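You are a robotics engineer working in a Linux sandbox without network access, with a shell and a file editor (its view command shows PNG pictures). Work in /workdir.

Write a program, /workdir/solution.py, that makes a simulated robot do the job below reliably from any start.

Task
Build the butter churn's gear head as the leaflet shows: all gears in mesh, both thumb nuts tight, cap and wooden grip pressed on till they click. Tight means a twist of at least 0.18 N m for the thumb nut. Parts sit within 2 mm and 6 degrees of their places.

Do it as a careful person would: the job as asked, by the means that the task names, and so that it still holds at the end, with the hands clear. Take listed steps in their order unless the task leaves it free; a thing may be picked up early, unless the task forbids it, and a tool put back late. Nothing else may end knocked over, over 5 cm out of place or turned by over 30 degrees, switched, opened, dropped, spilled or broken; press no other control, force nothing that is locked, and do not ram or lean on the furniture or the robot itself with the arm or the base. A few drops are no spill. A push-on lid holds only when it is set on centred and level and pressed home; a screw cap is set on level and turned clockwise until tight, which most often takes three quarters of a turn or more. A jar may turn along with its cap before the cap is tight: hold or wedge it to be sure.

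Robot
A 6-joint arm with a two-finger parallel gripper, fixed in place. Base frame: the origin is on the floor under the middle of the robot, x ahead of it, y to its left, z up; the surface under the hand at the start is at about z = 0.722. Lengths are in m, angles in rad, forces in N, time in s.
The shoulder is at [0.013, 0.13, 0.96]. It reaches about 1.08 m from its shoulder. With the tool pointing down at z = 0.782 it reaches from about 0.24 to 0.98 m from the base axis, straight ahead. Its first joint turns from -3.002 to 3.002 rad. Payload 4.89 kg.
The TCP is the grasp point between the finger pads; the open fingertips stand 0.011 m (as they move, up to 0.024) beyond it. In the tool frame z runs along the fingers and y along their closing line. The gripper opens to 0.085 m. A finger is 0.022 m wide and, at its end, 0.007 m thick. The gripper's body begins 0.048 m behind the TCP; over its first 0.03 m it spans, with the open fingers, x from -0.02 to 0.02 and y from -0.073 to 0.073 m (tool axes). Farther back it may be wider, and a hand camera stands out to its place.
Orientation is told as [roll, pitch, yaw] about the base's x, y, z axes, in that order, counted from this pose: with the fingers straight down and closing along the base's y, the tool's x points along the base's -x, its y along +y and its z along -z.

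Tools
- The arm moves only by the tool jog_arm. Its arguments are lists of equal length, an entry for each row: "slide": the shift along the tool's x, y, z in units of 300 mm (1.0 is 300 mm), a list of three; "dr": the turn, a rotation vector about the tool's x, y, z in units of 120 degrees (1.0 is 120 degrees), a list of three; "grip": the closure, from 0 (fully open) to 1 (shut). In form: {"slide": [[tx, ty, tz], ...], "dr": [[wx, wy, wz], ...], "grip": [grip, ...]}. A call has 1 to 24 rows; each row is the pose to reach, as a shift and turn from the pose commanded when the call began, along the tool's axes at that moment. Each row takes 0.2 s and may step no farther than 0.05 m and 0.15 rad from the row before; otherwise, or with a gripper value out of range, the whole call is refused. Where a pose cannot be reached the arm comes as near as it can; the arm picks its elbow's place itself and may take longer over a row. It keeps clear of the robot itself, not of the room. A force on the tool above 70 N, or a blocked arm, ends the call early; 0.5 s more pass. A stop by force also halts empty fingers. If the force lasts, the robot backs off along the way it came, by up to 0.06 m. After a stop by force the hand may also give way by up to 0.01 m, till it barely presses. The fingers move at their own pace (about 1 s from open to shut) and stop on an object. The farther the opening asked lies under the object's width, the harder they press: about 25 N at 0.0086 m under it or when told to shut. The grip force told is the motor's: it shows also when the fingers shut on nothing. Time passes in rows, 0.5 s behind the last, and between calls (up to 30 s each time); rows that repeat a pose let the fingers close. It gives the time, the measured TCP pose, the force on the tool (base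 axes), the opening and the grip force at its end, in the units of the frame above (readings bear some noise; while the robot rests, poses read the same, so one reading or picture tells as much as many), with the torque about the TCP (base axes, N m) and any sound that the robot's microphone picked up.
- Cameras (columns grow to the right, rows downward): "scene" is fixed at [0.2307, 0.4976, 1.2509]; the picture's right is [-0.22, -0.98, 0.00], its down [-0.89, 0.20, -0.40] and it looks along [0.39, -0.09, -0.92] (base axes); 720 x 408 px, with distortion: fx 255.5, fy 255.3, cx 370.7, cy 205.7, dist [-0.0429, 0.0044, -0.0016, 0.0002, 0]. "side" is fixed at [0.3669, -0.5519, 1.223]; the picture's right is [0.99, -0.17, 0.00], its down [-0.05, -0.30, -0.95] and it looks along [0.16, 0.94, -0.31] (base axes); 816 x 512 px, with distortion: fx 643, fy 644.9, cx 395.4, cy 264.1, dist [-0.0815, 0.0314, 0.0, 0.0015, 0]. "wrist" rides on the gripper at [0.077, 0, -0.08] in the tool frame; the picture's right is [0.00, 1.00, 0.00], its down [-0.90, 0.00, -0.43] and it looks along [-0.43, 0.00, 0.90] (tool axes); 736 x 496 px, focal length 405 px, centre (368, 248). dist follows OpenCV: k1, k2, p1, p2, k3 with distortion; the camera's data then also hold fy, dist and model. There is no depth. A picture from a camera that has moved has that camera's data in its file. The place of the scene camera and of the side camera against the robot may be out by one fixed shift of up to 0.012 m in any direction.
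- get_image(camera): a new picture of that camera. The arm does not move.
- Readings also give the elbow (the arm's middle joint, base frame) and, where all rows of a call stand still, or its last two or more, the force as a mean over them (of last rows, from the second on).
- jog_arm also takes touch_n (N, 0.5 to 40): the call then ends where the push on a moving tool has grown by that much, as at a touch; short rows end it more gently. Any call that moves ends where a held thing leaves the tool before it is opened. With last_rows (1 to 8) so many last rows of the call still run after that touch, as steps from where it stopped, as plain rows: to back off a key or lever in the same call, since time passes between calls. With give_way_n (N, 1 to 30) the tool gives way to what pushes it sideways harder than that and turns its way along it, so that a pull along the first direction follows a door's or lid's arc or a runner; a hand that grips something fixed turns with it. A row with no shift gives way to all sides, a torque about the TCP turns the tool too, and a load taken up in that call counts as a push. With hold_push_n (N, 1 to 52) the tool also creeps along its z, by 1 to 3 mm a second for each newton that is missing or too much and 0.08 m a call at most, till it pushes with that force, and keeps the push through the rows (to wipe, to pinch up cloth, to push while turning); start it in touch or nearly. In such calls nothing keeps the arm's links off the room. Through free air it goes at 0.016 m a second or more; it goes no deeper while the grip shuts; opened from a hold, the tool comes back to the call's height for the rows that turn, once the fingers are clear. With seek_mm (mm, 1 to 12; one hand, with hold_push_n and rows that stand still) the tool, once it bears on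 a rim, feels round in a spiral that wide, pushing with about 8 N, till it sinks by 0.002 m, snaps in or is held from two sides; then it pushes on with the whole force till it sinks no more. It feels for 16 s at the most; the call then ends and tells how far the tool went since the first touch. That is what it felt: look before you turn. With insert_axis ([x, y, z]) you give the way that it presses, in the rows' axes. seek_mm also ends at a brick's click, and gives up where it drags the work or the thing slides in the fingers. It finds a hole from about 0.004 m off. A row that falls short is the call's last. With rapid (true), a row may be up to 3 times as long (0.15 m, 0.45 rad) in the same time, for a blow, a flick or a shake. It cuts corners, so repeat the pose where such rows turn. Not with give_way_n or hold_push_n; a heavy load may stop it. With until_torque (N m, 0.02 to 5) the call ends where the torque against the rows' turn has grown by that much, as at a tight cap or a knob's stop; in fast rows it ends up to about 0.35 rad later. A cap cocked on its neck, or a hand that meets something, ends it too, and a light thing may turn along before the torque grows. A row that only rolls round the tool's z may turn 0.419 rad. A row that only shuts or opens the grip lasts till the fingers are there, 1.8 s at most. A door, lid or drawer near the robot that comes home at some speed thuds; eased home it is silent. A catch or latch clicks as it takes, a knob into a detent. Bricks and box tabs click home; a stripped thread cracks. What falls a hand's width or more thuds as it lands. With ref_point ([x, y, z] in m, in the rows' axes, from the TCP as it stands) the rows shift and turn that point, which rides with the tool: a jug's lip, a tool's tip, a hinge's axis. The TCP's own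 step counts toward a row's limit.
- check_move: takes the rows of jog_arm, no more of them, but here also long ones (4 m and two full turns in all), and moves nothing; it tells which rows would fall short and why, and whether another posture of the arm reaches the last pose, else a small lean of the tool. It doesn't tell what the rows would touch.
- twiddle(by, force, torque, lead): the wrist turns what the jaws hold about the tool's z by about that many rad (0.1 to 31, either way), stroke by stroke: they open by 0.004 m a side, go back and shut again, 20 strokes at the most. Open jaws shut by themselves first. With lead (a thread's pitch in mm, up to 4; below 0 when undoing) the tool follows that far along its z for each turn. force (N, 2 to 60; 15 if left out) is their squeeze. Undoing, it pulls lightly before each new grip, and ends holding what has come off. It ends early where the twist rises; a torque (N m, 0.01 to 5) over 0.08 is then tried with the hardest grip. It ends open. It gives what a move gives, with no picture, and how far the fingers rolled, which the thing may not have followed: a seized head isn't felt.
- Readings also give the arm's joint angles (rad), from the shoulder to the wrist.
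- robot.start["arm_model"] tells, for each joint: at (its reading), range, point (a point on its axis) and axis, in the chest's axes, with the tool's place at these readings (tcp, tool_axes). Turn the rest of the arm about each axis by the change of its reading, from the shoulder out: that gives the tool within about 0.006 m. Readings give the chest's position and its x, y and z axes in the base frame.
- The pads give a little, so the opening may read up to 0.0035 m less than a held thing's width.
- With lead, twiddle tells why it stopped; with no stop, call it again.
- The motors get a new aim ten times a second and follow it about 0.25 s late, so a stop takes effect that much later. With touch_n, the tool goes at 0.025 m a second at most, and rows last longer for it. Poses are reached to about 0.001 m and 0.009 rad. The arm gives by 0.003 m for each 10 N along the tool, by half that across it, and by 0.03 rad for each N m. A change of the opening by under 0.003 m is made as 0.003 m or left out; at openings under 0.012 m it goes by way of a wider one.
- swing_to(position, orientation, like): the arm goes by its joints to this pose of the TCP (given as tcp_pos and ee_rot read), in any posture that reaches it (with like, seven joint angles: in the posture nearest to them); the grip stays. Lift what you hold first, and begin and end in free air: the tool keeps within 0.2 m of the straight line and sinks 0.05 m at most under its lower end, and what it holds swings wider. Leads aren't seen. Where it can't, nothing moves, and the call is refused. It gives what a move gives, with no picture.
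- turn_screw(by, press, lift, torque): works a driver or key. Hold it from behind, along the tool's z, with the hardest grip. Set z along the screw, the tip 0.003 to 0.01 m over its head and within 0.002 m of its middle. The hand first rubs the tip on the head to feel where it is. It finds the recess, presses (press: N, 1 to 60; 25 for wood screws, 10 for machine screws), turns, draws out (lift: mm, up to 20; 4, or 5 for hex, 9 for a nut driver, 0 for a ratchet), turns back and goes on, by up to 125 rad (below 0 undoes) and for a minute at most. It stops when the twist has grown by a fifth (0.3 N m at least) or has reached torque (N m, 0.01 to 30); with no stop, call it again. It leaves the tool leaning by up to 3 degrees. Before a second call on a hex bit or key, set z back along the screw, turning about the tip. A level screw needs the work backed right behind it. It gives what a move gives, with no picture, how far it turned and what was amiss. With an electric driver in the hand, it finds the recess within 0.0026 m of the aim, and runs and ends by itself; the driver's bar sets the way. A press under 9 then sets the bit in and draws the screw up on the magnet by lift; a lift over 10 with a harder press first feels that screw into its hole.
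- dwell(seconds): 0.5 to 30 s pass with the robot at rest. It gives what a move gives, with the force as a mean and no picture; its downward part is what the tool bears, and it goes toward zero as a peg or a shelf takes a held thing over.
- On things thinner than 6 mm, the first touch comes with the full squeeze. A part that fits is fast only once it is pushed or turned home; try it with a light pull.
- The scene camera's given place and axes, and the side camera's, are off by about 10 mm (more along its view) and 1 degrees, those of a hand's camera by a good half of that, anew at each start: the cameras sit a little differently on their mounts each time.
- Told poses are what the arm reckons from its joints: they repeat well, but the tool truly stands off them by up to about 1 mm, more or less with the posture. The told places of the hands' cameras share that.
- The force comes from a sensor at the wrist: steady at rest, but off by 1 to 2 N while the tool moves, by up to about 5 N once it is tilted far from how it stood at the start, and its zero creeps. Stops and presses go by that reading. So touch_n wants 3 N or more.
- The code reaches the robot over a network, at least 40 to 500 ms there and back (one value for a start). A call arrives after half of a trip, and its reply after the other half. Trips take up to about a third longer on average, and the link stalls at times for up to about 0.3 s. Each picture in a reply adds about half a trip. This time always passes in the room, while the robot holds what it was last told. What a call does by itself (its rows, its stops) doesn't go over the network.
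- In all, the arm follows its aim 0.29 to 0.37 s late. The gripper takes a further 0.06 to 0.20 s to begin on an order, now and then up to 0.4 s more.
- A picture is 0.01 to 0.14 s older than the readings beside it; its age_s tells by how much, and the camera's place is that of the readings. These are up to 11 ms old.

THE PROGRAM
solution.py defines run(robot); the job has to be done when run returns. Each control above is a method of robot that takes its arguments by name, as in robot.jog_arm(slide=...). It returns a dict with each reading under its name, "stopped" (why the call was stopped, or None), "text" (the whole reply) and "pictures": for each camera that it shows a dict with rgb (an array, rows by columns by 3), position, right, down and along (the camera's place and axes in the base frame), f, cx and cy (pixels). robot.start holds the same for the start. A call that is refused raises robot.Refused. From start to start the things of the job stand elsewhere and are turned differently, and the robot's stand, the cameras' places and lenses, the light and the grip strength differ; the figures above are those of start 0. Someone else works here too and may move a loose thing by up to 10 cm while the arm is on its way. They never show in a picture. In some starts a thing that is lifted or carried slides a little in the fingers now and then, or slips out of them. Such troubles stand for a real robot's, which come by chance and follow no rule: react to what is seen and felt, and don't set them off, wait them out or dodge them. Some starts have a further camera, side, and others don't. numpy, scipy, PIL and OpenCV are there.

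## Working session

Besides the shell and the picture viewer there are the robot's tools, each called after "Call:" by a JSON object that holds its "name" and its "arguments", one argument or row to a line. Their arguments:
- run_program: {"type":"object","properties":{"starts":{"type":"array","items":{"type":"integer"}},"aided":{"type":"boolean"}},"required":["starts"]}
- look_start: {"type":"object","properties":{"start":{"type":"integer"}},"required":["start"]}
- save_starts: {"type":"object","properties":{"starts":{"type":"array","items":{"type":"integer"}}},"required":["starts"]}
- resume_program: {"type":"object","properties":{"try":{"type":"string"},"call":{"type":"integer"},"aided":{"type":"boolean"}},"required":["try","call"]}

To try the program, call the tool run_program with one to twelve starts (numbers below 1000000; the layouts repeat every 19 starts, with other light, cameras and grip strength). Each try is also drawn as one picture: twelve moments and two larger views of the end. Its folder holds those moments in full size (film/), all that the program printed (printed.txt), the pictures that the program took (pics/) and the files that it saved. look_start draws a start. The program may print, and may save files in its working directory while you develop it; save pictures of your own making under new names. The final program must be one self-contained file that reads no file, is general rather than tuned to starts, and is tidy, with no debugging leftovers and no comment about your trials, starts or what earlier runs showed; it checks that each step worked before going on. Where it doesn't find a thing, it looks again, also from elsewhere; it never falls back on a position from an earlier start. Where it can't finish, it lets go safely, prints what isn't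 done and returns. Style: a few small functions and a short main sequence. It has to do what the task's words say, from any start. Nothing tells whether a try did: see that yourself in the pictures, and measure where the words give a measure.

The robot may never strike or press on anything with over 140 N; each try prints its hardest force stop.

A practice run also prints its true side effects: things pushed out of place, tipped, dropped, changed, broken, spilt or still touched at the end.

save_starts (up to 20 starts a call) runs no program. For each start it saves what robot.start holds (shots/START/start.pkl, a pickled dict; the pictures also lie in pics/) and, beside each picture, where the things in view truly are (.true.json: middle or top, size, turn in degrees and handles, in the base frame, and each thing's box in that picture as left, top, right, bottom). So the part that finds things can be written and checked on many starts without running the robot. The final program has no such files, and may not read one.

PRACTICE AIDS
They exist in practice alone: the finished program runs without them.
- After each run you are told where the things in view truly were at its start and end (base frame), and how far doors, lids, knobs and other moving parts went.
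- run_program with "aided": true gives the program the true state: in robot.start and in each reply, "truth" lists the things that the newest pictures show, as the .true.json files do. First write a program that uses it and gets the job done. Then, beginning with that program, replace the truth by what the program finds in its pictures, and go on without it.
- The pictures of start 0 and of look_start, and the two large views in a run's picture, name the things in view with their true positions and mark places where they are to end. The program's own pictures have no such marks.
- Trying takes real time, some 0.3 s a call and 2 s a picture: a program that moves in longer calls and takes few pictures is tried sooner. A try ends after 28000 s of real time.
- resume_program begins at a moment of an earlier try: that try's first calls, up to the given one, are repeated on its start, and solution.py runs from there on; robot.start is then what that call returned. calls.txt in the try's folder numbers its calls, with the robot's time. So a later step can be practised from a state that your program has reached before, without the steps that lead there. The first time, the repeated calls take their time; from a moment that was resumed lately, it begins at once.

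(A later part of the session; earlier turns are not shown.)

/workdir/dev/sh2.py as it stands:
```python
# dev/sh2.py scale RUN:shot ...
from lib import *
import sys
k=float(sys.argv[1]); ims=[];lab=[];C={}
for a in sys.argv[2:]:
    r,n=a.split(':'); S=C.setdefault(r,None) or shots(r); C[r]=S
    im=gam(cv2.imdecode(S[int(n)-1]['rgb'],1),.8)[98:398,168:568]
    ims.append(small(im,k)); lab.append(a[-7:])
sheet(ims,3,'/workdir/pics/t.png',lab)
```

Call:
{"name": "run_program", "arguments": {
  "starts": [193,194,199,201,204,206],
  "aided": true
}}

```text
start 193: the program ran to its end; ended at 1722 s after 678 calls; force stops 0; side effects: none; picture: runs/037_start193/film.png
truly, at the start (base frame, m): gear case middle [0.632, 0.42, 0.781], turned -45.0 degrees; wide bush middle [0.536, 0.395, 0.737], turned 53.0 degrees; pinion middle [0.647, 0.165, 0.736], turned 88.0 degrees; collar middle [0.58, 0.227, 0.729], turned 57.0 degrees; pinion middle [0.772, 0.047, 0.738], turned -149.0 degrees; collar middle [0.714, 0.095, 0.729], turned 51.0 degrees; double gear middle [0.292, 0.588, 0.746], turned 34.0 degrees; drive gear middle [0.445, 0.453, 0.76], turned 32.0 degrees; pillar middle [0.803, 0.218, 0.747], turned -71.0 degrees; pillar middle [0.802, 0.115, 0.747], turned -92.0 degrees; bridge middle [0.865, 0.243, 0.746], turned -45.0 degrees; crank middle [0.225, 0.632, 0.749], turned -134.0 degrees; thumb nut middle [0.902, 0.277, 0.738], turned -126.0 degrees; thumb nut middle [0.858, 0.333, 0.738], turned 1.0 degrees; axle cap middle [0.409, 0.674, 0.739], turned 180.0 degrees; wooden grip middle [0.333, 0.482, 0.74], turned -167.0 degrees
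truly, at the end (base frame, m): gear case middle [0.632, 0.42, 0.781], turned -45.0 degrees; wide bush middle [0.595, 0.458, 0.758], turned -100.0 degrees; pinion middle [0.661, 0.392, 0.76], turned 30.0 degrees; collar middle [0.661, 0.392, 0.776], turned -42.0 degrees; pinion middle [0.682, 0.371, 0.76], turned -169.0 degrees; collar middle [0.682, 0.37, 0.776], turned 153.0 degrees; double gear middle [0.63, 0.422, 0.767], turned -109.0 degrees; drive gear middle [0.595, 0.458, 0.792], turned -45.0 degrees; pillar middle [0.558, 0.495, 0.768], turned -117.0 degrees; pillar middle [0.706, 0.346, 0.768], turned -141.0 degrees; bridge middle [0.684, 0.473, 0.734], turned -45.0 degrees; crank middle [0.225, 0.632, 0.749], turned -134.0 degrees; thumb nut middle [0.902, 0.277, 0.738], turned -126.0 degrees; thumb nut middle [0.858, 0.333, 0.738], turned 1.0 degrees; axle cap middle [0.409, 0.674, 0.739], turned 180.0 degrees; wooden grip middle [0.333, 0.482, 0.74], turned -167.0 degrees
Trying again: dropped.
Trying again: dropped.
Trying again: dropped.
Trying again: dropped.
Trying again: the arm stopped on its way (stopped in row 10: the held thing left the tool; the commanded pose is now the measured one).
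Trying again: dropped.
Trying again: dropped.
Trying again: dropped.
Trying again: dropped.
Trying again: dropped.
Trying again: dropped.
Trying again: the bridge cannot be gripped as it lies.
Trying again: the bridge cannot be gripped as it lies.
Trying again: the bridge cannot be gripped as it lies.
Stopped: the bridge cannot be gripped as it lies. Not done: bridge, thumb nut, thumb nut, crank, wooden grip, axle cap.

start 194: the program ran to its end; ended at 2414 s after 969 calls; force stops 0; side effects: gh drive was dropped, not set down; gh double was dropped, not set down; gh pillar2 was dropped, not set down; picture: runs/037_start194/film.png
truly, at the start (base frame, m): gear case middle [0.64, 0.48, 0.781], turned -52.0 degrees; wide bush middle [0.507, 0.662, 0.737], turned -124.0 degrees; pinion middle [0.711, 0.177, 0.739], turned 132.0 degrees; collar middle [0.947, 0.129, 0.738], turned 84.0 degrees; pinion middle [0.9, 0.35, 0.739], turned 22.0 degrees; collar middle [0.964, 0.323, 0.738], turned 47.0 degrees; double gear middle [0.341, 0.57, 0.746], turned -68.0 degrees; drive gear middle [0.307, 0.7, 0.76], turned 180.0 degrees; pillar middle [0.748, 0.317, 0.747], turned -61.0 degrees; pillar middle [0.989, 0.241, 0.747], turned -67.0 degrees; bridge middle [0.892, 0.27, 0.746], turned -46.0 degrees; crank middle [0.467, 0.781, 0.749], turned -166.0 degrees; thumb nut middle [0.564, 0.395, 0.738], turned 148.0 degrees; thumb nut middle [0.872, 0.126, 0.738], turned 82.0 degrees; axle cap middle [0.44, 0.575, 0.739], turned 109.0 degrees; wooden grip middle [0.614, 0.69, 0.744], turned 6.0 degrees
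truly, at the end (base frame, m): gear case middle [0.64, 0.48, 0.781], turned -52.0 degrees; wide bush middle [0.608, 0.522, 0.758], turned -122.0 degrees; pinion middle [0.684, 0.424, 0.76], turned 81.0 degrees; collar middle [0.684, 0.424, 0.776], turned -35.0 degrees; pinion middle [0.665, 0.449, 0.76], turned -56.0 degrees; collar middle [0.665, 0.448, 0.776], turned -16.0 degrees; double gear middle [0.639, 0.482, 0.767], turned 157.0 degrees; drive gear middle [0.608, 0.522, 0.792], turned 38.0 degrees; pillar middle [0.576, 0.563, 0.768], turned -156.0 degrees; pillar middle [0.705, 0.398, 0.768], turned -70.0 degrees; bridge middle [0.64, 0.48, 0.787], turned -52.0 degrees; crank middle [0.633, 0.49, 0.823], turned -52.0 degrees; thumb nut middle [0.705, 0.397, 0.803], turned 75.0 degrees; thumb nut middle [0.576, 0.563, 0.803], turned 29.0 degrees; axle cap middle [0.608, 0.522, 0.831], turned -10.0 degrees; wooden grip middle [0.661, 0.455, 0.839], turned -72.0 degrees
Trying again: dropped.
Trying again: dropped.
Trying again: dropped.
Trying again: dropped.
Trying again: dropped.
Trying again: dropped.
Trying again: dropped.
Trying again: dropped.
Trying again: the arm stopped on its way (stopped in row 6: the held thing left the tool; the commanded pose is now the measured one).
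Trying again: dropped.
Trying again: the arm stopped on its way (stopped in row 6: the held thing left the tool; the commanded pose is now the measured one).
Trying again: dropped.
Trying again: dropped.
Trying again: dropped.
Trying again: dropped.
Trying again: dropped.
Trying again: dropped.
The gear head is built.

start 199: the program ran to its end; ended at 1748 s after 575 calls; force stops 0; side effects: none; picture: runs/037_start199/film.png
truly, at the start (base frame, m): gear case middle [0.606, 0.438, 0.781], turned -45.0 degrees; wide bush middle [0.579, 0.658, 0.737], turned -166.0 degrees; pinion middle [0.715, 0.479, 0.739], turned -102.0 degrees; collar middle [0.799, 0.439, 0.738], turned -118.0 degrees; pinion middle [0.867, 0.339, 0.739], turned -53.0 degrees; collar middle [0.89, 0.288, 0.738], turned 37.0 degrees; double gear middle [0.45, 0.352, 0.744], turned 3.0 degrees; drive gear middle [0.239, 0.559, 0.757], turned 163.0 degrees; pillar middle [0.778, 0.129, 0.747], turned 58.0 degrees; pillar middle [0.641, 0.548, 0.747], turned 141.0 degrees; bridge middle [0.838, 0.26, 0.746], turned -45.0 degrees; crank middle [0.364, 0.758, 0.749], turned -172.0 degrees; thumb nut middle [0.712, 0.132, 0.738], turned 68.0 degrees; thumb nut middle [0.595, 0.296, 0.738], turned 43.0 degrees; axle cap middle [0.551, 0.382, 0.739], turned -167.0 degrees; wooden grip middle [0.415, 0.42, 0.744], turned -131.0 degrees
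truly, at the end (base frame, m): gear case middle [0.606, 0.438, 0.781], turned -45.0 degrees; wide bush middle [0.569, 0.476, 0.758], turned 106.0 degrees; pinion middle [0.38, 0.554, 0.748], turned 149.0 degrees; collar middle [0.799, 0.439, 0.738], turned -118.0 degrees; pinion middle [0.634, 0.41, 0.76], turned -119.0 degrees; collar middle [0.89, 0.288, 0.738], turned 37.0 degrees; double gear middle [0.45, 0.352, 0.744], turned 3.0 degrees; drive gear middle [0.239, 0.559, 0.757], turned 163.0 degrees; pillar middle [0.778, 0.129, 0.747], turned 58.0 degrees; pillar middle [0.641, 0.548, 0.747], turned 141.0 degrees; bridge middle [0.838, 0.26, 0.746], turned -45.0 degrees; crank middle [0.364, 0.758, 0.749], turned -172.0 degrees; thumb nut middle [0.712, 0.132, 0.738], turned 68.0 degrees; thumb nut middle [0.595, 0.296, 0.738], turned 43.0 degrees; axle cap middle [0.551, 0.382, 0.739], turned -167.0 degrees; wooden grip middle [0.415, 0.42, 0.744], turned -131.0 degrees
Trying again: dropped.
Trying again: dropped.
Trying again: the fingers missed the pinion.
Trying again: the pinion is nowhere to be seen.

start 201: the program ran to its end; ended at 2528 s after 966 calls; force stops 0; side effects: none; picture: runs/037_start201/film.png
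truly, at the start (base frame, m): gear case middle [0.453, 0.392, 0.779], turned -131.0 degrees; wide bush middle [0.692, 0.374, 0.737], turned -96.0 degrees; pinion middle [0.684, 0.442, 0.739], turned 155.0 degrees; collar middle [0.702, 0.015, 0.73], turned 144.0 degrees; pinion middle [0.577, 0.17, 0.739], turned 154.0 degrees; collar middle [0.695, 0.199, 0.738], turned -153.0 degrees; double gear middle [0.588, 0.517, 0.746], turned -128.0 degrees; drive gear middle [0.302, 0.507, 0.76], turned 68.0 degrees; pillar middle [0.563, 0.271, 0.747], turned 145.0 degrees; pillar middle [0.717, 0.148, 0.747], turned -9.0 degrees; bridge middle [0.81, 0.215, 0.746], turned -45.0 degrees; crank middle [0.335, 0.697, 0.749], turned -136.0 degrees; thumb nut middle [0.772, 0.35, 0.738], turned -12.0 degrees; thumb nut middle [0.773, -0.003, 0.738], turned -141.0 degrees; axle cap middle [0.183, 0.633, 0.739], turned 125.0 degrees; wooden grip middle [0.601, 0.369, 0.744], turned 115.0 degrees
truly, at the end (base frame, m): gear case middle [0.453, 0.392, 0.779], turned -131.0 degrees; wide bush middle [0.487, 0.432, 0.757], turned -111.0 degrees; pinion middle [0.426, 0.361, 0.758], turned -175.0 degrees; collar middle [0.407, 0.338, 0.773], turned -29.0 degrees; pinion middle [0.407, 0.338, 0.758], turned -162.0 degrees; collar middle [0.426, 0.361, 0.774], turned -99.0 degrees; double gear middle [0.454, 0.394, 0.766], turned -85.0 degrees; drive gear middle [0.487, 0.432, 0.791], turned 56.0 degrees; pillar middle [0.522, 0.471, 0.768], turned -77.0 degrees; pillar middle [0.384, 0.312, 0.764], turned 52.0 degrees; bridge middle [0.453, 0.391, 0.785], turned -131.0 degrees; crank middle [0.433, 0.471, 0.749], turned -128.0 degrees; thumb nut middle [0.384, 0.312, 0.799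], turned -28.0 degrees; thumb nut middle [0.521, 0.471, 0.803], turned -77.0 degrees; axle cap middle [0.183, 0.633, 0.739], turned 125.0 degrees; wooden grip middle [0.596, 0.367, 0.744], turned -165.0 degrees
Trying again: the fingers missed the wide bush.
Trying again: dropped.
Trying again: dropped.
Trying again: dropped.
Trying again: dropped.
Trying again: the arm stopped on its way (stopped in row 10: the held thing left the tool; the commanded pose is now the measured one).
Trying again: dropped.
Trying again: dropped.
Trying again: dropped.
Trying again: dropped.
Trying again: dropped.
Trying again: dropped.
Trying again: dropped.
Trying again: the arm stopped on its way (stopped in row 3: the held thing left the tool; the commanded pose is now the measured one).
Trying again: dropped.
Trying again: the crank cannot be gripped as it lies.
Trying again: the crank cannot be gripped as it lies.
Trying again: the crank cannot be gripped as it lies.
Stopped: the crank cannot be gripped as it lies. Not done: crank, wooden grip, axle cap.

start 204: the program ran to its end; ended at 1937 s after 662 calls; force stops 0; side effects: none; picture: runs/037_start204/film.png
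truly, at the start (base frame, m): gear case middle [0.718, 0.461, 0.781], turned -43.0 degrees; wide bush middle [0.599, 0.446, 0.737], turned -67.0 degrees; pinion middle [0.877, 0.485, 0.739], turned -98.0 degrees; collar middle [0.732, 0.298, 0.738], turned -20.0 degrees; pinion middle [0.669, 0.389, 0.739], turned 29.0 degrees; collar middle [0.905, 0.079, 0.738], turned 156.0 degrees; double gear middle [0.448, 0.503, 0.746], turned 29.0 degrees; drive gear middle [0.318, 0.71, 0.76], turned 171.0 degrees; pillar middle [0.766, 0.528, 0.747], turned -57.0 degrees; pillar middle [0.971, 0.048, 0.747], turned 96.0 degrees; bridge middle [0.957, 0.293, 0.746], turned -43.0 degrees; crank middle [0.445, 0.67, 0.749], turned 70.0 degrees; thumb nut middle [0.813, 0.161, 0.738], turned 111.0 degrees; thumb nut middle [1.033, 0.143, 0.738], turned 19.0 degrees; axle cap middle [0.569, 0.392, 0.739], turned 4.0 degrees; wooden grip middle [0.572, 0.683, 0.744], turned -7.0 degrees
truly, at the end (base frame, m): gear case middle [0.718, 0.461, 0.781], turned -43.0 degrees; wide bush middle [0.679, 0.497, 0.758], turned -109.0 degrees; pinion middle [0.769, 0.413, 0.76], turned -25.0 degrees; collar middle [0.747, 0.434, 0.776], turned -143.0 degrees; pinion middle [0.748, 0.434, 0.76], turned -82.0 degrees; collar middle [0.769, 0.413, 0.776], turned -43.0 degrees; double gear middle [0.716, 0.463, 0.767], turned -63.0 degrees; drive gear middle [0.679, 0.498, 0.792], turned 53.0 degrees; pillar middle [0.64, 0.533, 0.768], turned -7.0 degrees; pillar middle [0.795, 0.39, 0.768], turned -40.0 degrees; bridge middle [0.779, 0.524, 0.734], turned -44.0 degrees; crank middle [0.446, 0.67, 0.749], turned 70.0 degrees; thumb nut middle [0.813, 0.161, 0.738], turned 111.0 degrees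; thumb nut middle [1.033, 0.143, 0.738], turned 19.0 degrees; axle cap middle [0.569, 0.392, 0.739], turned 4.0 degrees; wooden grip middle [0.572, 0.677, 0.744], turned -87.0 degrees
Trying again: dropped.
Trying again: dropped.
Trying again: dropped.
Trying again: dropped.
Trying again: dropped.
Trying again: dropped.
Trying again: dropped.
Trying again: dropped.
Trying again: dropped.
Trying again: dropped.
Trying again: the bridge cannot be gripped as it lies.
Trying again: the bridge cannot be gripped as it lies.
Trying again: the bridge cannot be gripped as it lies.
Stopped: the bridge cannot be gripped as it lies. Not done: bridge, thumb nut, thumb nut, crank, wooden grip, axle cap.

start 206: the program ran to its end; ended at 2845 s after 976 calls; force stops 0; side effects: none; picture: runs/037_start206/film.png
truly, at the start (base frame, m): gear case middle [0.624, 0.58, 0.781], turned -45.0 degrees; wide bush middle [0.567, 0.497, 0.737], turned -162.0 degrees; pinion middle [0.695, 0.417, 0.739], turned -98.0 degrees; collar middle [0.57, 0.379, 0.729], turned 96.0 degrees; pinion middle [0.889, 0.482, 0.739], turned 42.0 degrees; collar middle [0.767, 0.244, 0.738], turned 17.0 degrees; double gear middle [0.459, 0.578, 0.746], turned 42.0 degrees; drive gear middle [0.265, 0.785, 0.76], turned -63.0 degrees; pillar middle [0.825, 0.56, 0.747], turned 57.0 degrees; pillar middle [0.521, 0.547, 0.747], turned 20.0 degrees; bridge middle [0.858, 0.403, 0.746], turned -45.0 degrees; crank middle [0.374, 0.728, 0.749], turned -160.0 degrees; thumb nut middle [0.862, 0.232, 0.738], turned 125.0 degrees; thumb nut middle [0.617, 0.411, 0.738], turned -168.0 degrees; axle cap middle [0.702, 0.659, 0.739], turned -166.0 degrees; wooden grip middle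 [0.479, 0.681, 0.744], turned -74.0 degrees
truly, at the end (base frame, m): gear case middle [0.624, 0.58, 0.781], turned -45.0 degrees; wide bush middle [0.587, 0.617, 0.758], turned 135.0 degrees; pinion middle [0.439, 0.865, 0.748], turned 150.0 degrees; collar middle [0.57, 0.379, 0.729], turned 96.0 degrees; pinion middle [0.653, 0.551, 0.76], turned -30.0 degrees; collar middle [0.767, 0.244, 0.738], turned 17.0 degrees; double gear middle [0.459, 0.578, 0.746], turned 42.0 degrees; drive gear middle [0.265, 0.785, 0.76], turned -63.0 degrees; pillar middle [0.825, 0.56, 0.747], turned 57.0 degrees; pillar middle [0.521, 0.547, 0.747], turned 20.0 degrees; bridge middle [0.858, 0.403, 0.746], turned -45.0 degrees; crank middle [0.374, 0.728, 0.749], turned -160.0 degrees; thumb nut middle [0.862, 0.232, 0.738], turned 125.0 degrees; thumb nut middle [0.617, 0.411, 0.738], turned -168.0 degrees; axle cap middle [0.702, 0.659, 0.739], turned -166.0 degrees; wooden grip middle [0.473, 0.679, 0.744], turned -154.0 degrees
Trying again: the fingers missed the wide bush.
Trying again: dropped.
Trying again: dropped.
Trying again: the fingers missed the pinion.
Trying again: dropped.
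Trying again: the pinion is nowhere to be seen.
```

```bash
cd /workdir; dev/lg 037_start201 'located' 1 10; echo; dev/lg 037_start206 'located' 1 10; echo; dev/lg 037_start199 'DROP' 2 40
```

```text
 114.4 located wide bush [692. 373.7 736.9] tilt 0.0 yaw -180 ERR [0. -0.3 -0.1] truetilt 0 yaw -96 s 0.80 shot 24
 114.4 plan way 0 [0, 1] tip [-0. 0. 4.5]
 148.8 reached [-0.06 0.2 0.06 0.11 -0.08 -0. ] wide bush [692.1 373.5 736.9] tilt 0.2 yaw -180 ERR [0.1 -0.5 -0.1] truetilt 0 yaw -96
 150.5 let go F [-0.4 0.3 0.4] p [691.5 373. 761.2]
 154.0 TROUBLE in take the fingers missed the wide bush call 61 shot 25
 164.2 REFIND case [0. 0. 0. 0. 0. 0.] s [0.57 0.59 0.58] ERR [-0.7 -0.4 0.2] truetilt 1 yaw -131 shot 27
 175.8 case [-0.12 0.27 -0.15 0.05 0.05 0.03] s 0.65 ERR [-0.5 -0.5 0. ] truetilt 1 yaw -131
 175.8 inspect NONE s 0.02 shot 29
 175.8 remedy fit call 71
 183.9 scan missing ['wooden grip', 'wide bush'] -> []

 120.8 located wide bush [567.4 497.4 737.1] tilt 0.0 yaw -90 ERR [0.4 0.4 0.1] truetilt 0 yaw -162 s 0.78 shot 24
 120.8 plan way 0 [0, 0] tip [0. 0. 4.5]
 159.8 reached [-0.05 0.08 0.13 0. 0.05 -0. ] wide bush [567.5 497.4 737.2] tilt 0.1 yaw -90 ERR [0.5 0.4 0.2] truetilt 0 yaw -162
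 161.6 let go F [-0.5 0.4 0.9] p [568.1 497.2 761.2]
 165.4 TROUBLE in take the fingers missed the wide bush call 61 shot 25
 174.6 REFIND case [0. 0. 0. 0. 0. 0.] s [0.6 0.61 0.61] ERR [0.4 0. 0.5] truetilt 0 yaw -45 shot 27
 187.2 case [-0.11 0.03 -0.07 -0. 0.05 -0.01] s 0.61 ERR [0.4 0.1 0.4] truetilt 0 yaw -45
 187.2 inspect NONE s 0.05 shot 29
 187.2 remedy fit call 71
 195.4 scan missing ['wide bush'] -> []

 308.0 DROP pinion at [633.25 409.89 862.34]
 309.5 TROUBLE in thread_on dropped call 123 shot 41
 318.6 REFIND case [0. 0. 0. 0. 0. 0.] s [0.61 0.63 0.63] ERR [-0.7 0.6 -0.8] truetilt 0 yaw -45 shot 43
 331.4 case [0.21 0.06 0.1 -0.03 0.04 -0.21] s 0.66 ERR [-0.5 0.5 -0.7] truetilt 0 yaw -45
 331.4 inspect NONE s 0.06 shot 45
 331.4 remedy fit call 133
 340.3 scan missing ['pinion'] -> []
 355.4 located pinion [653. 433.3 760.1] tilt 179.3 yaw 17 ERR [-0. 0.3 0.1] truetilt 180 yaw 47 s 0.58 shot 49
 355.4 plan way 0 None None
 355.4 plan way 0 None None
 355.4 plan way 1 [48, 42] tip [-0.95 3.03 6.84]
 376.9 reached [-0.08 -0.02 -0.02 -0. -0. 0. ] pinion [652.9 433.2 760.1] tilt 179.3 yaw 17 ERR [-0.1 0.2 0.1] truetilt 180 yaw 47
 380.4 took w 33.2 F [0. 1.9 -2.9]
 380.4 SET_DOWN
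 390.6 let go F [1.6 -0.4 0.3] p [370. 537.1 764. ]
 404.6 scan missing ['pinion'] -> []
 420.9 located pinion [391.8 582.9 739.1] tilt 179.3 yaw -41 ERR [-0.2 -0.1 0.1] truetilt 180 yaw 19 s 0.54 shot 54
 420.9 plan way 0 None None
 420.9 plan way 0 None None
 420.9 plan way 1 [48, 42] tip [-1.16 2.96 6.84]
 440.9 reached [-0.02 0.1 -0.09 -0.02 0.01 0.05] pinion [391.7 582.9 739.2] tilt 179.3 yaw -41 ERR [-0.3 -0.1 0.2] truetilt 180 yaw 19
 445.0 took w 34.0 F [-2.8 0.5 -0.6]
 445.0 SET_DOWN
 454.7 let go F [1.5 -0.1 0.8] p [370.1 538. 763.9]
 467.2 scan missing ['pinion'] -> []
 482.3 located pinion [389.2 580.3 738.4] tilt 179.8 yaw 107 ERR [0.2 0.3 -0.6] truetilt 180 yaw 47 s 0.51 shot 59
 482.3 plan way 0 None None
 482.3 plan way 0 None None
 482.3 plan way 1 [60, 30] tip [1.27 -6.81 4.57]
 505.6 reached [0.19 -0.44 -0.09 -0.03 -0.02 -0.04] pinion [388.7 580.4 738.5] tilt 179.9 yaw 107 ERR [-0.3 0.4 -0.5] truetilt 180 yaw 47
 509.1 took w 34.0 F [-2.5 -0.2 0.1]
 509.1 SET_DOWN
 519.2 let go F [1.3 -0.2 0.4] p [371.8 539.9 762.5]
 531.8 scan missing ['pinion'] -> []
 546.8 located pinion [395.8 578.1 739.1] tilt 179.7 yaw -109 ERR [-0.2 0.1 0.1] truetilt 180 yaw 101 s 0.49 shot 64
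 546.8 plan way 0 None None
 546.8 plan way 0 None None
 546.8 plan way 1 [60, 30] tip [3.79 6.8 5.08]
 569.7 reached [-0.05 0. -0. -0.02 0.01 0. ] pinion [395.8 578.2 739.1] tilt 179.7 yaw -109 ERR [-0.2 0.2 0.1] truetilt 180 yaw 101
 573.2 took w 34.4 F [-2.3 0.7 0.4]
```

```bash
cd /workdir && dev/lg 037_start206 'DROP' 2 75 | grep -v -E "REFIND| case | hold |inspect NONE|remedy"; echo; dev/lg 037_start193 'DROP' 10 12;  echo; dev/lg 037_start204 'DROP' 10 12; echo; dev/lg 037_start201 'DROP' 12 12
```

```text
 435.9 DROP pinion at [676.74 477.01 863.3 ]
 437.4 TROUBLE in thread_on dropped call 176 shot 62
 468.8 scan missing ['pinion'] -> []
 486.9 located pinion [750.2 446.5 742.9] tilt 130.7 yaw -75 ERR [0.2 0.5 -0.1] truetilt 134 yaw -107 s 0.44 shot 70
 486.9 plan way 0 None None
 486.9 plan way 0 None None
 486.9 plan way 1 [34, 19] tip [3.65 -4.76 -3.46]
 531.0 STOP call 204 row 8: touch p [746.8 435.4 769.7] F [0.6 -0.1 -0.7] w 46.1
 532.2 reached [-0.13 -0.01 -0.1 0.18 0.26 0.26] pinion [750.2 446.5 743. ] tilt 131.0 yaw -75 ERR [0.2 0.5 0. ] truetilt 134 yaw -107
 534.0 let go F [-0.8 1.3 1.7] p [746. 436. 771.5]
 537.6 TROUBLE in take the fingers missed the pinion call 208 shot 71
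 571.4 located pinion [751.5 445.3 743.4] tilt 133.9 yaw -83 ERR [0.5 0.3 0.4] truetilt 134 yaw -114 s 0.44 shot 77
 571.4 plan way 0 None None
 571.4 plan way 0 None None
 571.4 plan way 1 [27, 30] tip [4.95 -6.57 -1.62]
 612.8 reached [0.23 0.13 -0.07 -0.21 0.02 0. ] pinion [751.4 445.1 743.3] tilt 133.9 yaw -83 ERR [0.4 0.1 0.3] truetilt 134 yaw -114
 616.6 took w 33.9 F [-1.4 -0.4 0.2]
 616.6 SET_DOWN
 625.4 STOP call 237 row 13: the held thing left the tool p [453.4 844.8 790. ] F [0.3 2.3 0. ] w 0.0
 625.4 let go F [0.3 2.3 0. ] p [453.4 844.8 790. ]
 638.9 located pinion [889.2 482.3 740.2] tilt 0.0 yaw 12 ERR [0.2 0.3 1.2] truetilt 0 yaw 42 s 0.54 shot 80
 638.9 plan way 0 [11, 11] tip [0.38 0.1 10.54]
 653.5 reached [-0.31 0.05 -0.05 0.04 -0.01 -0.12] pinion [888.9 482.3 740.1] tilt 0.1 yaw 12 ERR [-0.1 0.3 1.1] truetilt 0 yaw 42
 657.1 took w 17.9 F [-1.1 0.6 -0.2]
 671.0 let go F [-0.9 0.4 0.6] p [649. 554.8 788. ]
 684.9 inspect [-0.44 -0.23 -0.15 0.06 0.16 15.09] pinion [652.8 551.3 761.4] tilt 0.3 yaw -30 ERR [-0.2 0.3 1.4] truetilt 0 yaw -30 s 0.65 shot 85
 684.9 ===== pinion 70.6 call 266 shot 85 cpu 285
 694.1 scan missing ['pinion'] -> ['pinion']
 748.7 survey shot 99
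 748.7 scan missing ['pinion'] -> []
 767.5 located pinion [440.2 893.5 740.1] tilt 179.2 yaw 141 ERR [0.2 0.5 1.1] truetilt 180 yaw -100 s 0.58 shot 101
 767.5 plan way 0 None None
 767.5 plan way 0 None None
 767.5 plan way 1 [43, 48] tip [0.34 3.54 7.88]
 787.1 reached [-0.14 -0.04 -0.24 0.17 -0.05 -0.08] pinion [440.3 893.3 740.3] tilt 179.4 yaw 141 ERR [0.3 0.3 1.3] truetilt 180 yaw -100
 790.9 took w 34.6 F [-0.8 1.4 -1. ]
 790.9 SET_DOWN
 795.2 DROP pinion at [440.6 867.26 826.89]
 796.4 TROUBLE in set_down dropped call 312 shot 102
 807.4 SET_DOWN
 824.5 let go F [0.7 2.8 -1.6] p [450.6 847.9 762.1]
 849.3 scan missing ['pinion'] -> []
 880.0 located pinion [433.7 893.1 740.1] tilt 179.5 yaw 163 ERR [-0.3 1.1 1.1] truetilt 180 yaw 133 s 0.53 shot 110
 880.0 plan way 0 None None
 880.0 plan way 0 None None
 880.0 plan way 1 [43, 48] tip [-1.04 3.4 7.88]
 903.4 reached [-0.02 0.1 -0.31 0.08 0.02 0.02] pinion [433.7 893.2 740.5] tilt 179.6 yaw 163 ERR [-0.3 1.2 1.5] truetilt 180 yaw 133
 907.0 took w 33.6 F [-1.1 1.3 -1.1]
 907.0 SET_DOWN
 918.1 let go F [0.3 2.3 -1.1] p [451. 848.4 761.7]
 933.1 scan missing ['pinion'] -> ['pinion']
 991.0 survey shot 125
 991.0 scan missing ['pinion'] -> []
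1013.1 located pinion [431.3 892.8 740.1] tilt 179.5 yaw 104 ERR [0.3 0.8 1.1] truetilt 180 yaw 14 s 0.54 shot 127
1013.1 plan way 0 None None
1013.1 plan way 0 None None
1013.1 plan way 1 [43, 48] tip [3.21 2.75 8.62]
1034.4 reached [0.15 -0.16 -0.19 0.02 -0.11 -0.02] pinion [431.1 892.9 740.3] tilt 179.6 yaw 104 ERR [0.1 0.9 1.3] truetilt 180 yaw 14

1503.7 DROP bridge at [688.47 476.7 897.21]
1505.6 TROUBLE in thread_on dropped call 617 shot 181
1514.6 REFIND case [0. 0. 0. 0. 0. 0.] s [0.37 0.39 0.39] ERR [-0. 0.5 -0.5] truetilt 0 yaw -45 shot 183
1534.8 case [0.37 0.25 -0.11 0.01 -0.05 0.01] s 0.53 ERR [0.4 0.4 -0.6] truetilt 0 yaw -45
1534.8 inspect NONE s 0.12 shot 185
1534.8 remedy fit call 627
1545.2 located bridge [684. 473.1 734. ] tilt 0.0 yaw -45 ERR [-0. 0.1 -0. ] truetilt 0 yaw -45 s 0.75 shot 187
1545.2 plan way 0 None None
1545.2 plan way 0 None None
1545.2 TROUBLE in fit the bridge cannot be gripped as it lies call 632 shot 187
1568.2 REFIND case [-1.05 0.24 0.16 -0.05 0.05 -0.02] s [0.35 0.41 0.4 ] ERR [-0.1 1.3 -0.4] truetilt 0 yaw -45 shot 189
1587.3 case [0.62 -0.12 -0.04 0.04 -0.01 0.07] s 0.55 ERR [0.2 0.8 -0.5] truetilt 0 yaw -45

1695.8 DROP bridge at [770.24 521.84 891.78]
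1697.9 TROUBLE in thread_on dropped call 600 shot 184
1708.0 REFIND case [0. 0. 0. 0. 0. 0.] s [0.39 0.41 0.41] ERR [-0.1 0.1 -0.3] truetilt 0 yaw -43 shot 186
1729.5 case [-0.05 0.02 -0.28 0.04 -0.07 -0. ] s 0.54 ERR [-0.2 0.2 -0.6] truetilt 0 yaw -43
1729.5 inspect NONE s 0.10 shot 188
1729.5 remedy fit call 610
1741.2 located bridge [778.3 524.2 734.1] tilt 0.4 yaw -44 ERR [-0.7 0.2 0.1] truetilt 0 yaw -44 s 0.85 shot 190
1741.2 plan way 0 None None
1741.2 plan way 0 None None
1741.2 TROUBLE in fit the bridge cannot be gripped as it lies call 615 shot 190
1767.0 REFIND case [0. 0. 0. 0. 0. 0.] s [0.42 0.42 0.42] ERR [-0.2 0.2 -0.6] truetilt 0 yaw -43 shot 192
1787.7 case [-0.3 0.12 0.13 -0.01 0.03 0.01] s 0.56 ERR [-0.3 0.5 -0.5] truetilt 0 yaw -43

1834.4 DROP crank at [434.83 464.43 900.26]
1835.8 TROUBLE in thread_on dropped call 796 shot 241
1845.0 REFIND case [0. 0. 0. 0. 0. 0.] s [0.49 0.5 0.5 ] ERR [-0.4 -0.9 -0.3] truetilt 1 yaw -131 shot 243
1864.6 case [-0.21 0.12 -0.31 -0.04 0.06 -0.01] s 0.61 ERR [-0.1 -0.8 -0.6] truetilt 1 yaw -131
1864.6 inspect NONE s 0.11 shot 245
1864.6 remedy fit call 806
1882.5 scan missing ['crank'] -> ['crank']
1943.6 survey shot 259
1943.6 scan missing ['crank'] -> ['crank']
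1982.2 scan missing {'on_top': True} ['crank'] -> []
2019.7 scan missing ['wooden grip'] -> []
2019.7 located crank [433.2 470.2 748.4] tilt 0.4 yaw -128 ERR [0.2 -0.8 -0.6] truetilt 0 yaw -128 s 0.63 shot 263
```

```bash
cd /workdir && dev/lg 037_start201 'located' 2 3; dev/lg 037_start206 'located' 2 3; grep -E "^(5[4-9]|6[0-2]) " runs/037_start201/calls.txt runs/037_start206/calls.txt; dev/lg 037_start199 'DROP' 2 75 | tail -35 | grep -v -E "REFIND| case | hold |inspect NONE|remedy" | head -24; ./py dev/sh2.py 1.25 037_start201:25 037_start201:31 037_start201:33 037_start206:25 037_start206:31 037_start206:71
```

```text
 196.6 located wide bush [673.3 291.8 736.7] tilt 0.0 yaw -135 ERR [-0.7 -0.2 -0.3] truetilt 0 yaw -92 s 0.82 shot 33
 196.6 plan way 0 [0, 1] tip [0. 0. 4.5]
 229.1 reached [-0.22 0.15 0.06 0.04 -0.06 0. ] wide bush [673.6 291.9 736.7] tilt 0.1 yaw -135 ERR [-0.4 -0.1 -0.3] truetilt 0 yaw -92
 205.9 located wide bush [594.8 447.6 737. ] tilt 0.0 yaw 90 ERR [0.8 0.6 0. ] truetilt 0 yaw -161 s 0.84 shot 33
 205.9 plan way 0 [0, 0] tip [0. 0. 4.5]
 245.8 reached [-0.26 0.24 0.02 -0.05 0.03 0. ] wide bush [594.5 447.4 737. ] tilt 0.1 yaw 90 ERR [0.5 0.4 0. ] truetilt 0 yaw -161
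runs/037_start201/calls.txt:54 144.1 s jog_arm
runs/037_start201/calls.txt:55 144.2 s get_image
runs/037_start201/calls.txt:56 145.7 s jog_arm
runs/037_start201/calls.txt:57 146.8 s jog_arm
runs/037_start201/calls.txt:58 148.8 s jog_arm
runs/037_start201/calls.txt:59 150.5 s jog_arm
runs/037_start201/calls.txt:60 152.1 s jog_arm
runs/037_start201/calls.txt:61 154.0 s jog_arm
runs/037_start201/calls.txt:62 156.2 s jog_arm
runs/037_start206/calls.txt:54 154.5 s jog_arm
runs/037_start206/calls.txt:55 154.7 s get_image
runs/037_start206/calls.txt:56 156.4 s jog_arm
runs/037_start206/calls.txt:57 157.6 s jog_arm
runs/037_start206/calls.txt:58 159.8 s jog_arm
runs/037_start206/calls.txt:59 161.6 s jog_arm
runs/037_start206/calls.txt:60 163.4 s jog_arm
runs/037_start206/calls.txt:61 165.4 s jog_arm
runs/037_start206/calls.txt:62 167.9 s jog_arm
 573.2 SET_DOWN
 583.4 let go F [1. -0.2 0. ] p [371.7 540.7 763. ]
 605.4 scan missing ['pinion'] -> []
 624.6 located pinion [394.3 581.2 738.9] tilt 179.1 yaw 161 ERR [0.3 0.2 -0.1] truetilt 180 yaw 161 s 0.54 shot 71
 624.6 plan way 0 None None
 624.6 plan way 0 None None
 624.6 plan way 1 [59, 30] tip [6.08 -3.31 4.57]
 644.6 reached [0.17 0.08 -0.13 0.01 0.01 -0.08] pinion [394.1 581.3 739.1] tilt 179.1 yaw 161 ERR [0.1 0.3 0.1] truetilt 180 yaw 161
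 648.2 took w 34.4 F [-2.8 0.8 0.1]
 648.2 SET_DOWN
 658.4 let go F [1.1 0.2 1. ] p [371.2 540.2 763. ]
 670.3 scan missing ['pinion'] -> ['pinion']
 701.2 scan missing ['pinion'] -> ['pinion']
 701.2 located pinion [866.5 339.1 738.6] tilt 0.0 yaw -23 ERR [-0.5 0.1 -0.4] truetilt 0 yaw -53 s 0.53 shot 76
 701.2 plan way 0 [0, 0] tip [0. 0. 9.5]
 741.5 reached [-0.05 0.28 -0.07 0.09 0.13 0.21] pinion [866.6 339.3 738.6] tilt 0.2 yaw -23 ERR [-0.4 0.3 -0.4] truetilt 0 yaw -53
 743.1 let go F [-0.4 0.1 0.5] p [866.1 339.1 763.4]
 746.7 TROUBLE in take the fingers missed the pinion call 270 shot 77
 779.1 scan missing ['pinion', 'pinion'] -> []
 818.0 scan missing ['pinion'] -> ['pinion']
 857.4 scan missing ['pinion'] -> ['pinion']
 857.4 located pinion [918.7 330.4 738.7] tilt 0.0 yaw 179 ERR [-0.3 0.4 -0.3] truetilt 0 yaw -61 s 0.56 shot 87
 857.4 plan way 0 [6, 6] tip [-0.29 -0.08 9.51]
 897.8 reached [-0.03 0.06 -0.04 -0.04 -0.07 0.04] pinion [918.7 330.4 738.7] tilt 0.1 yaw 179 ERR [-0.3 0.4 -0.3] truetilt 0 yaw -61
```

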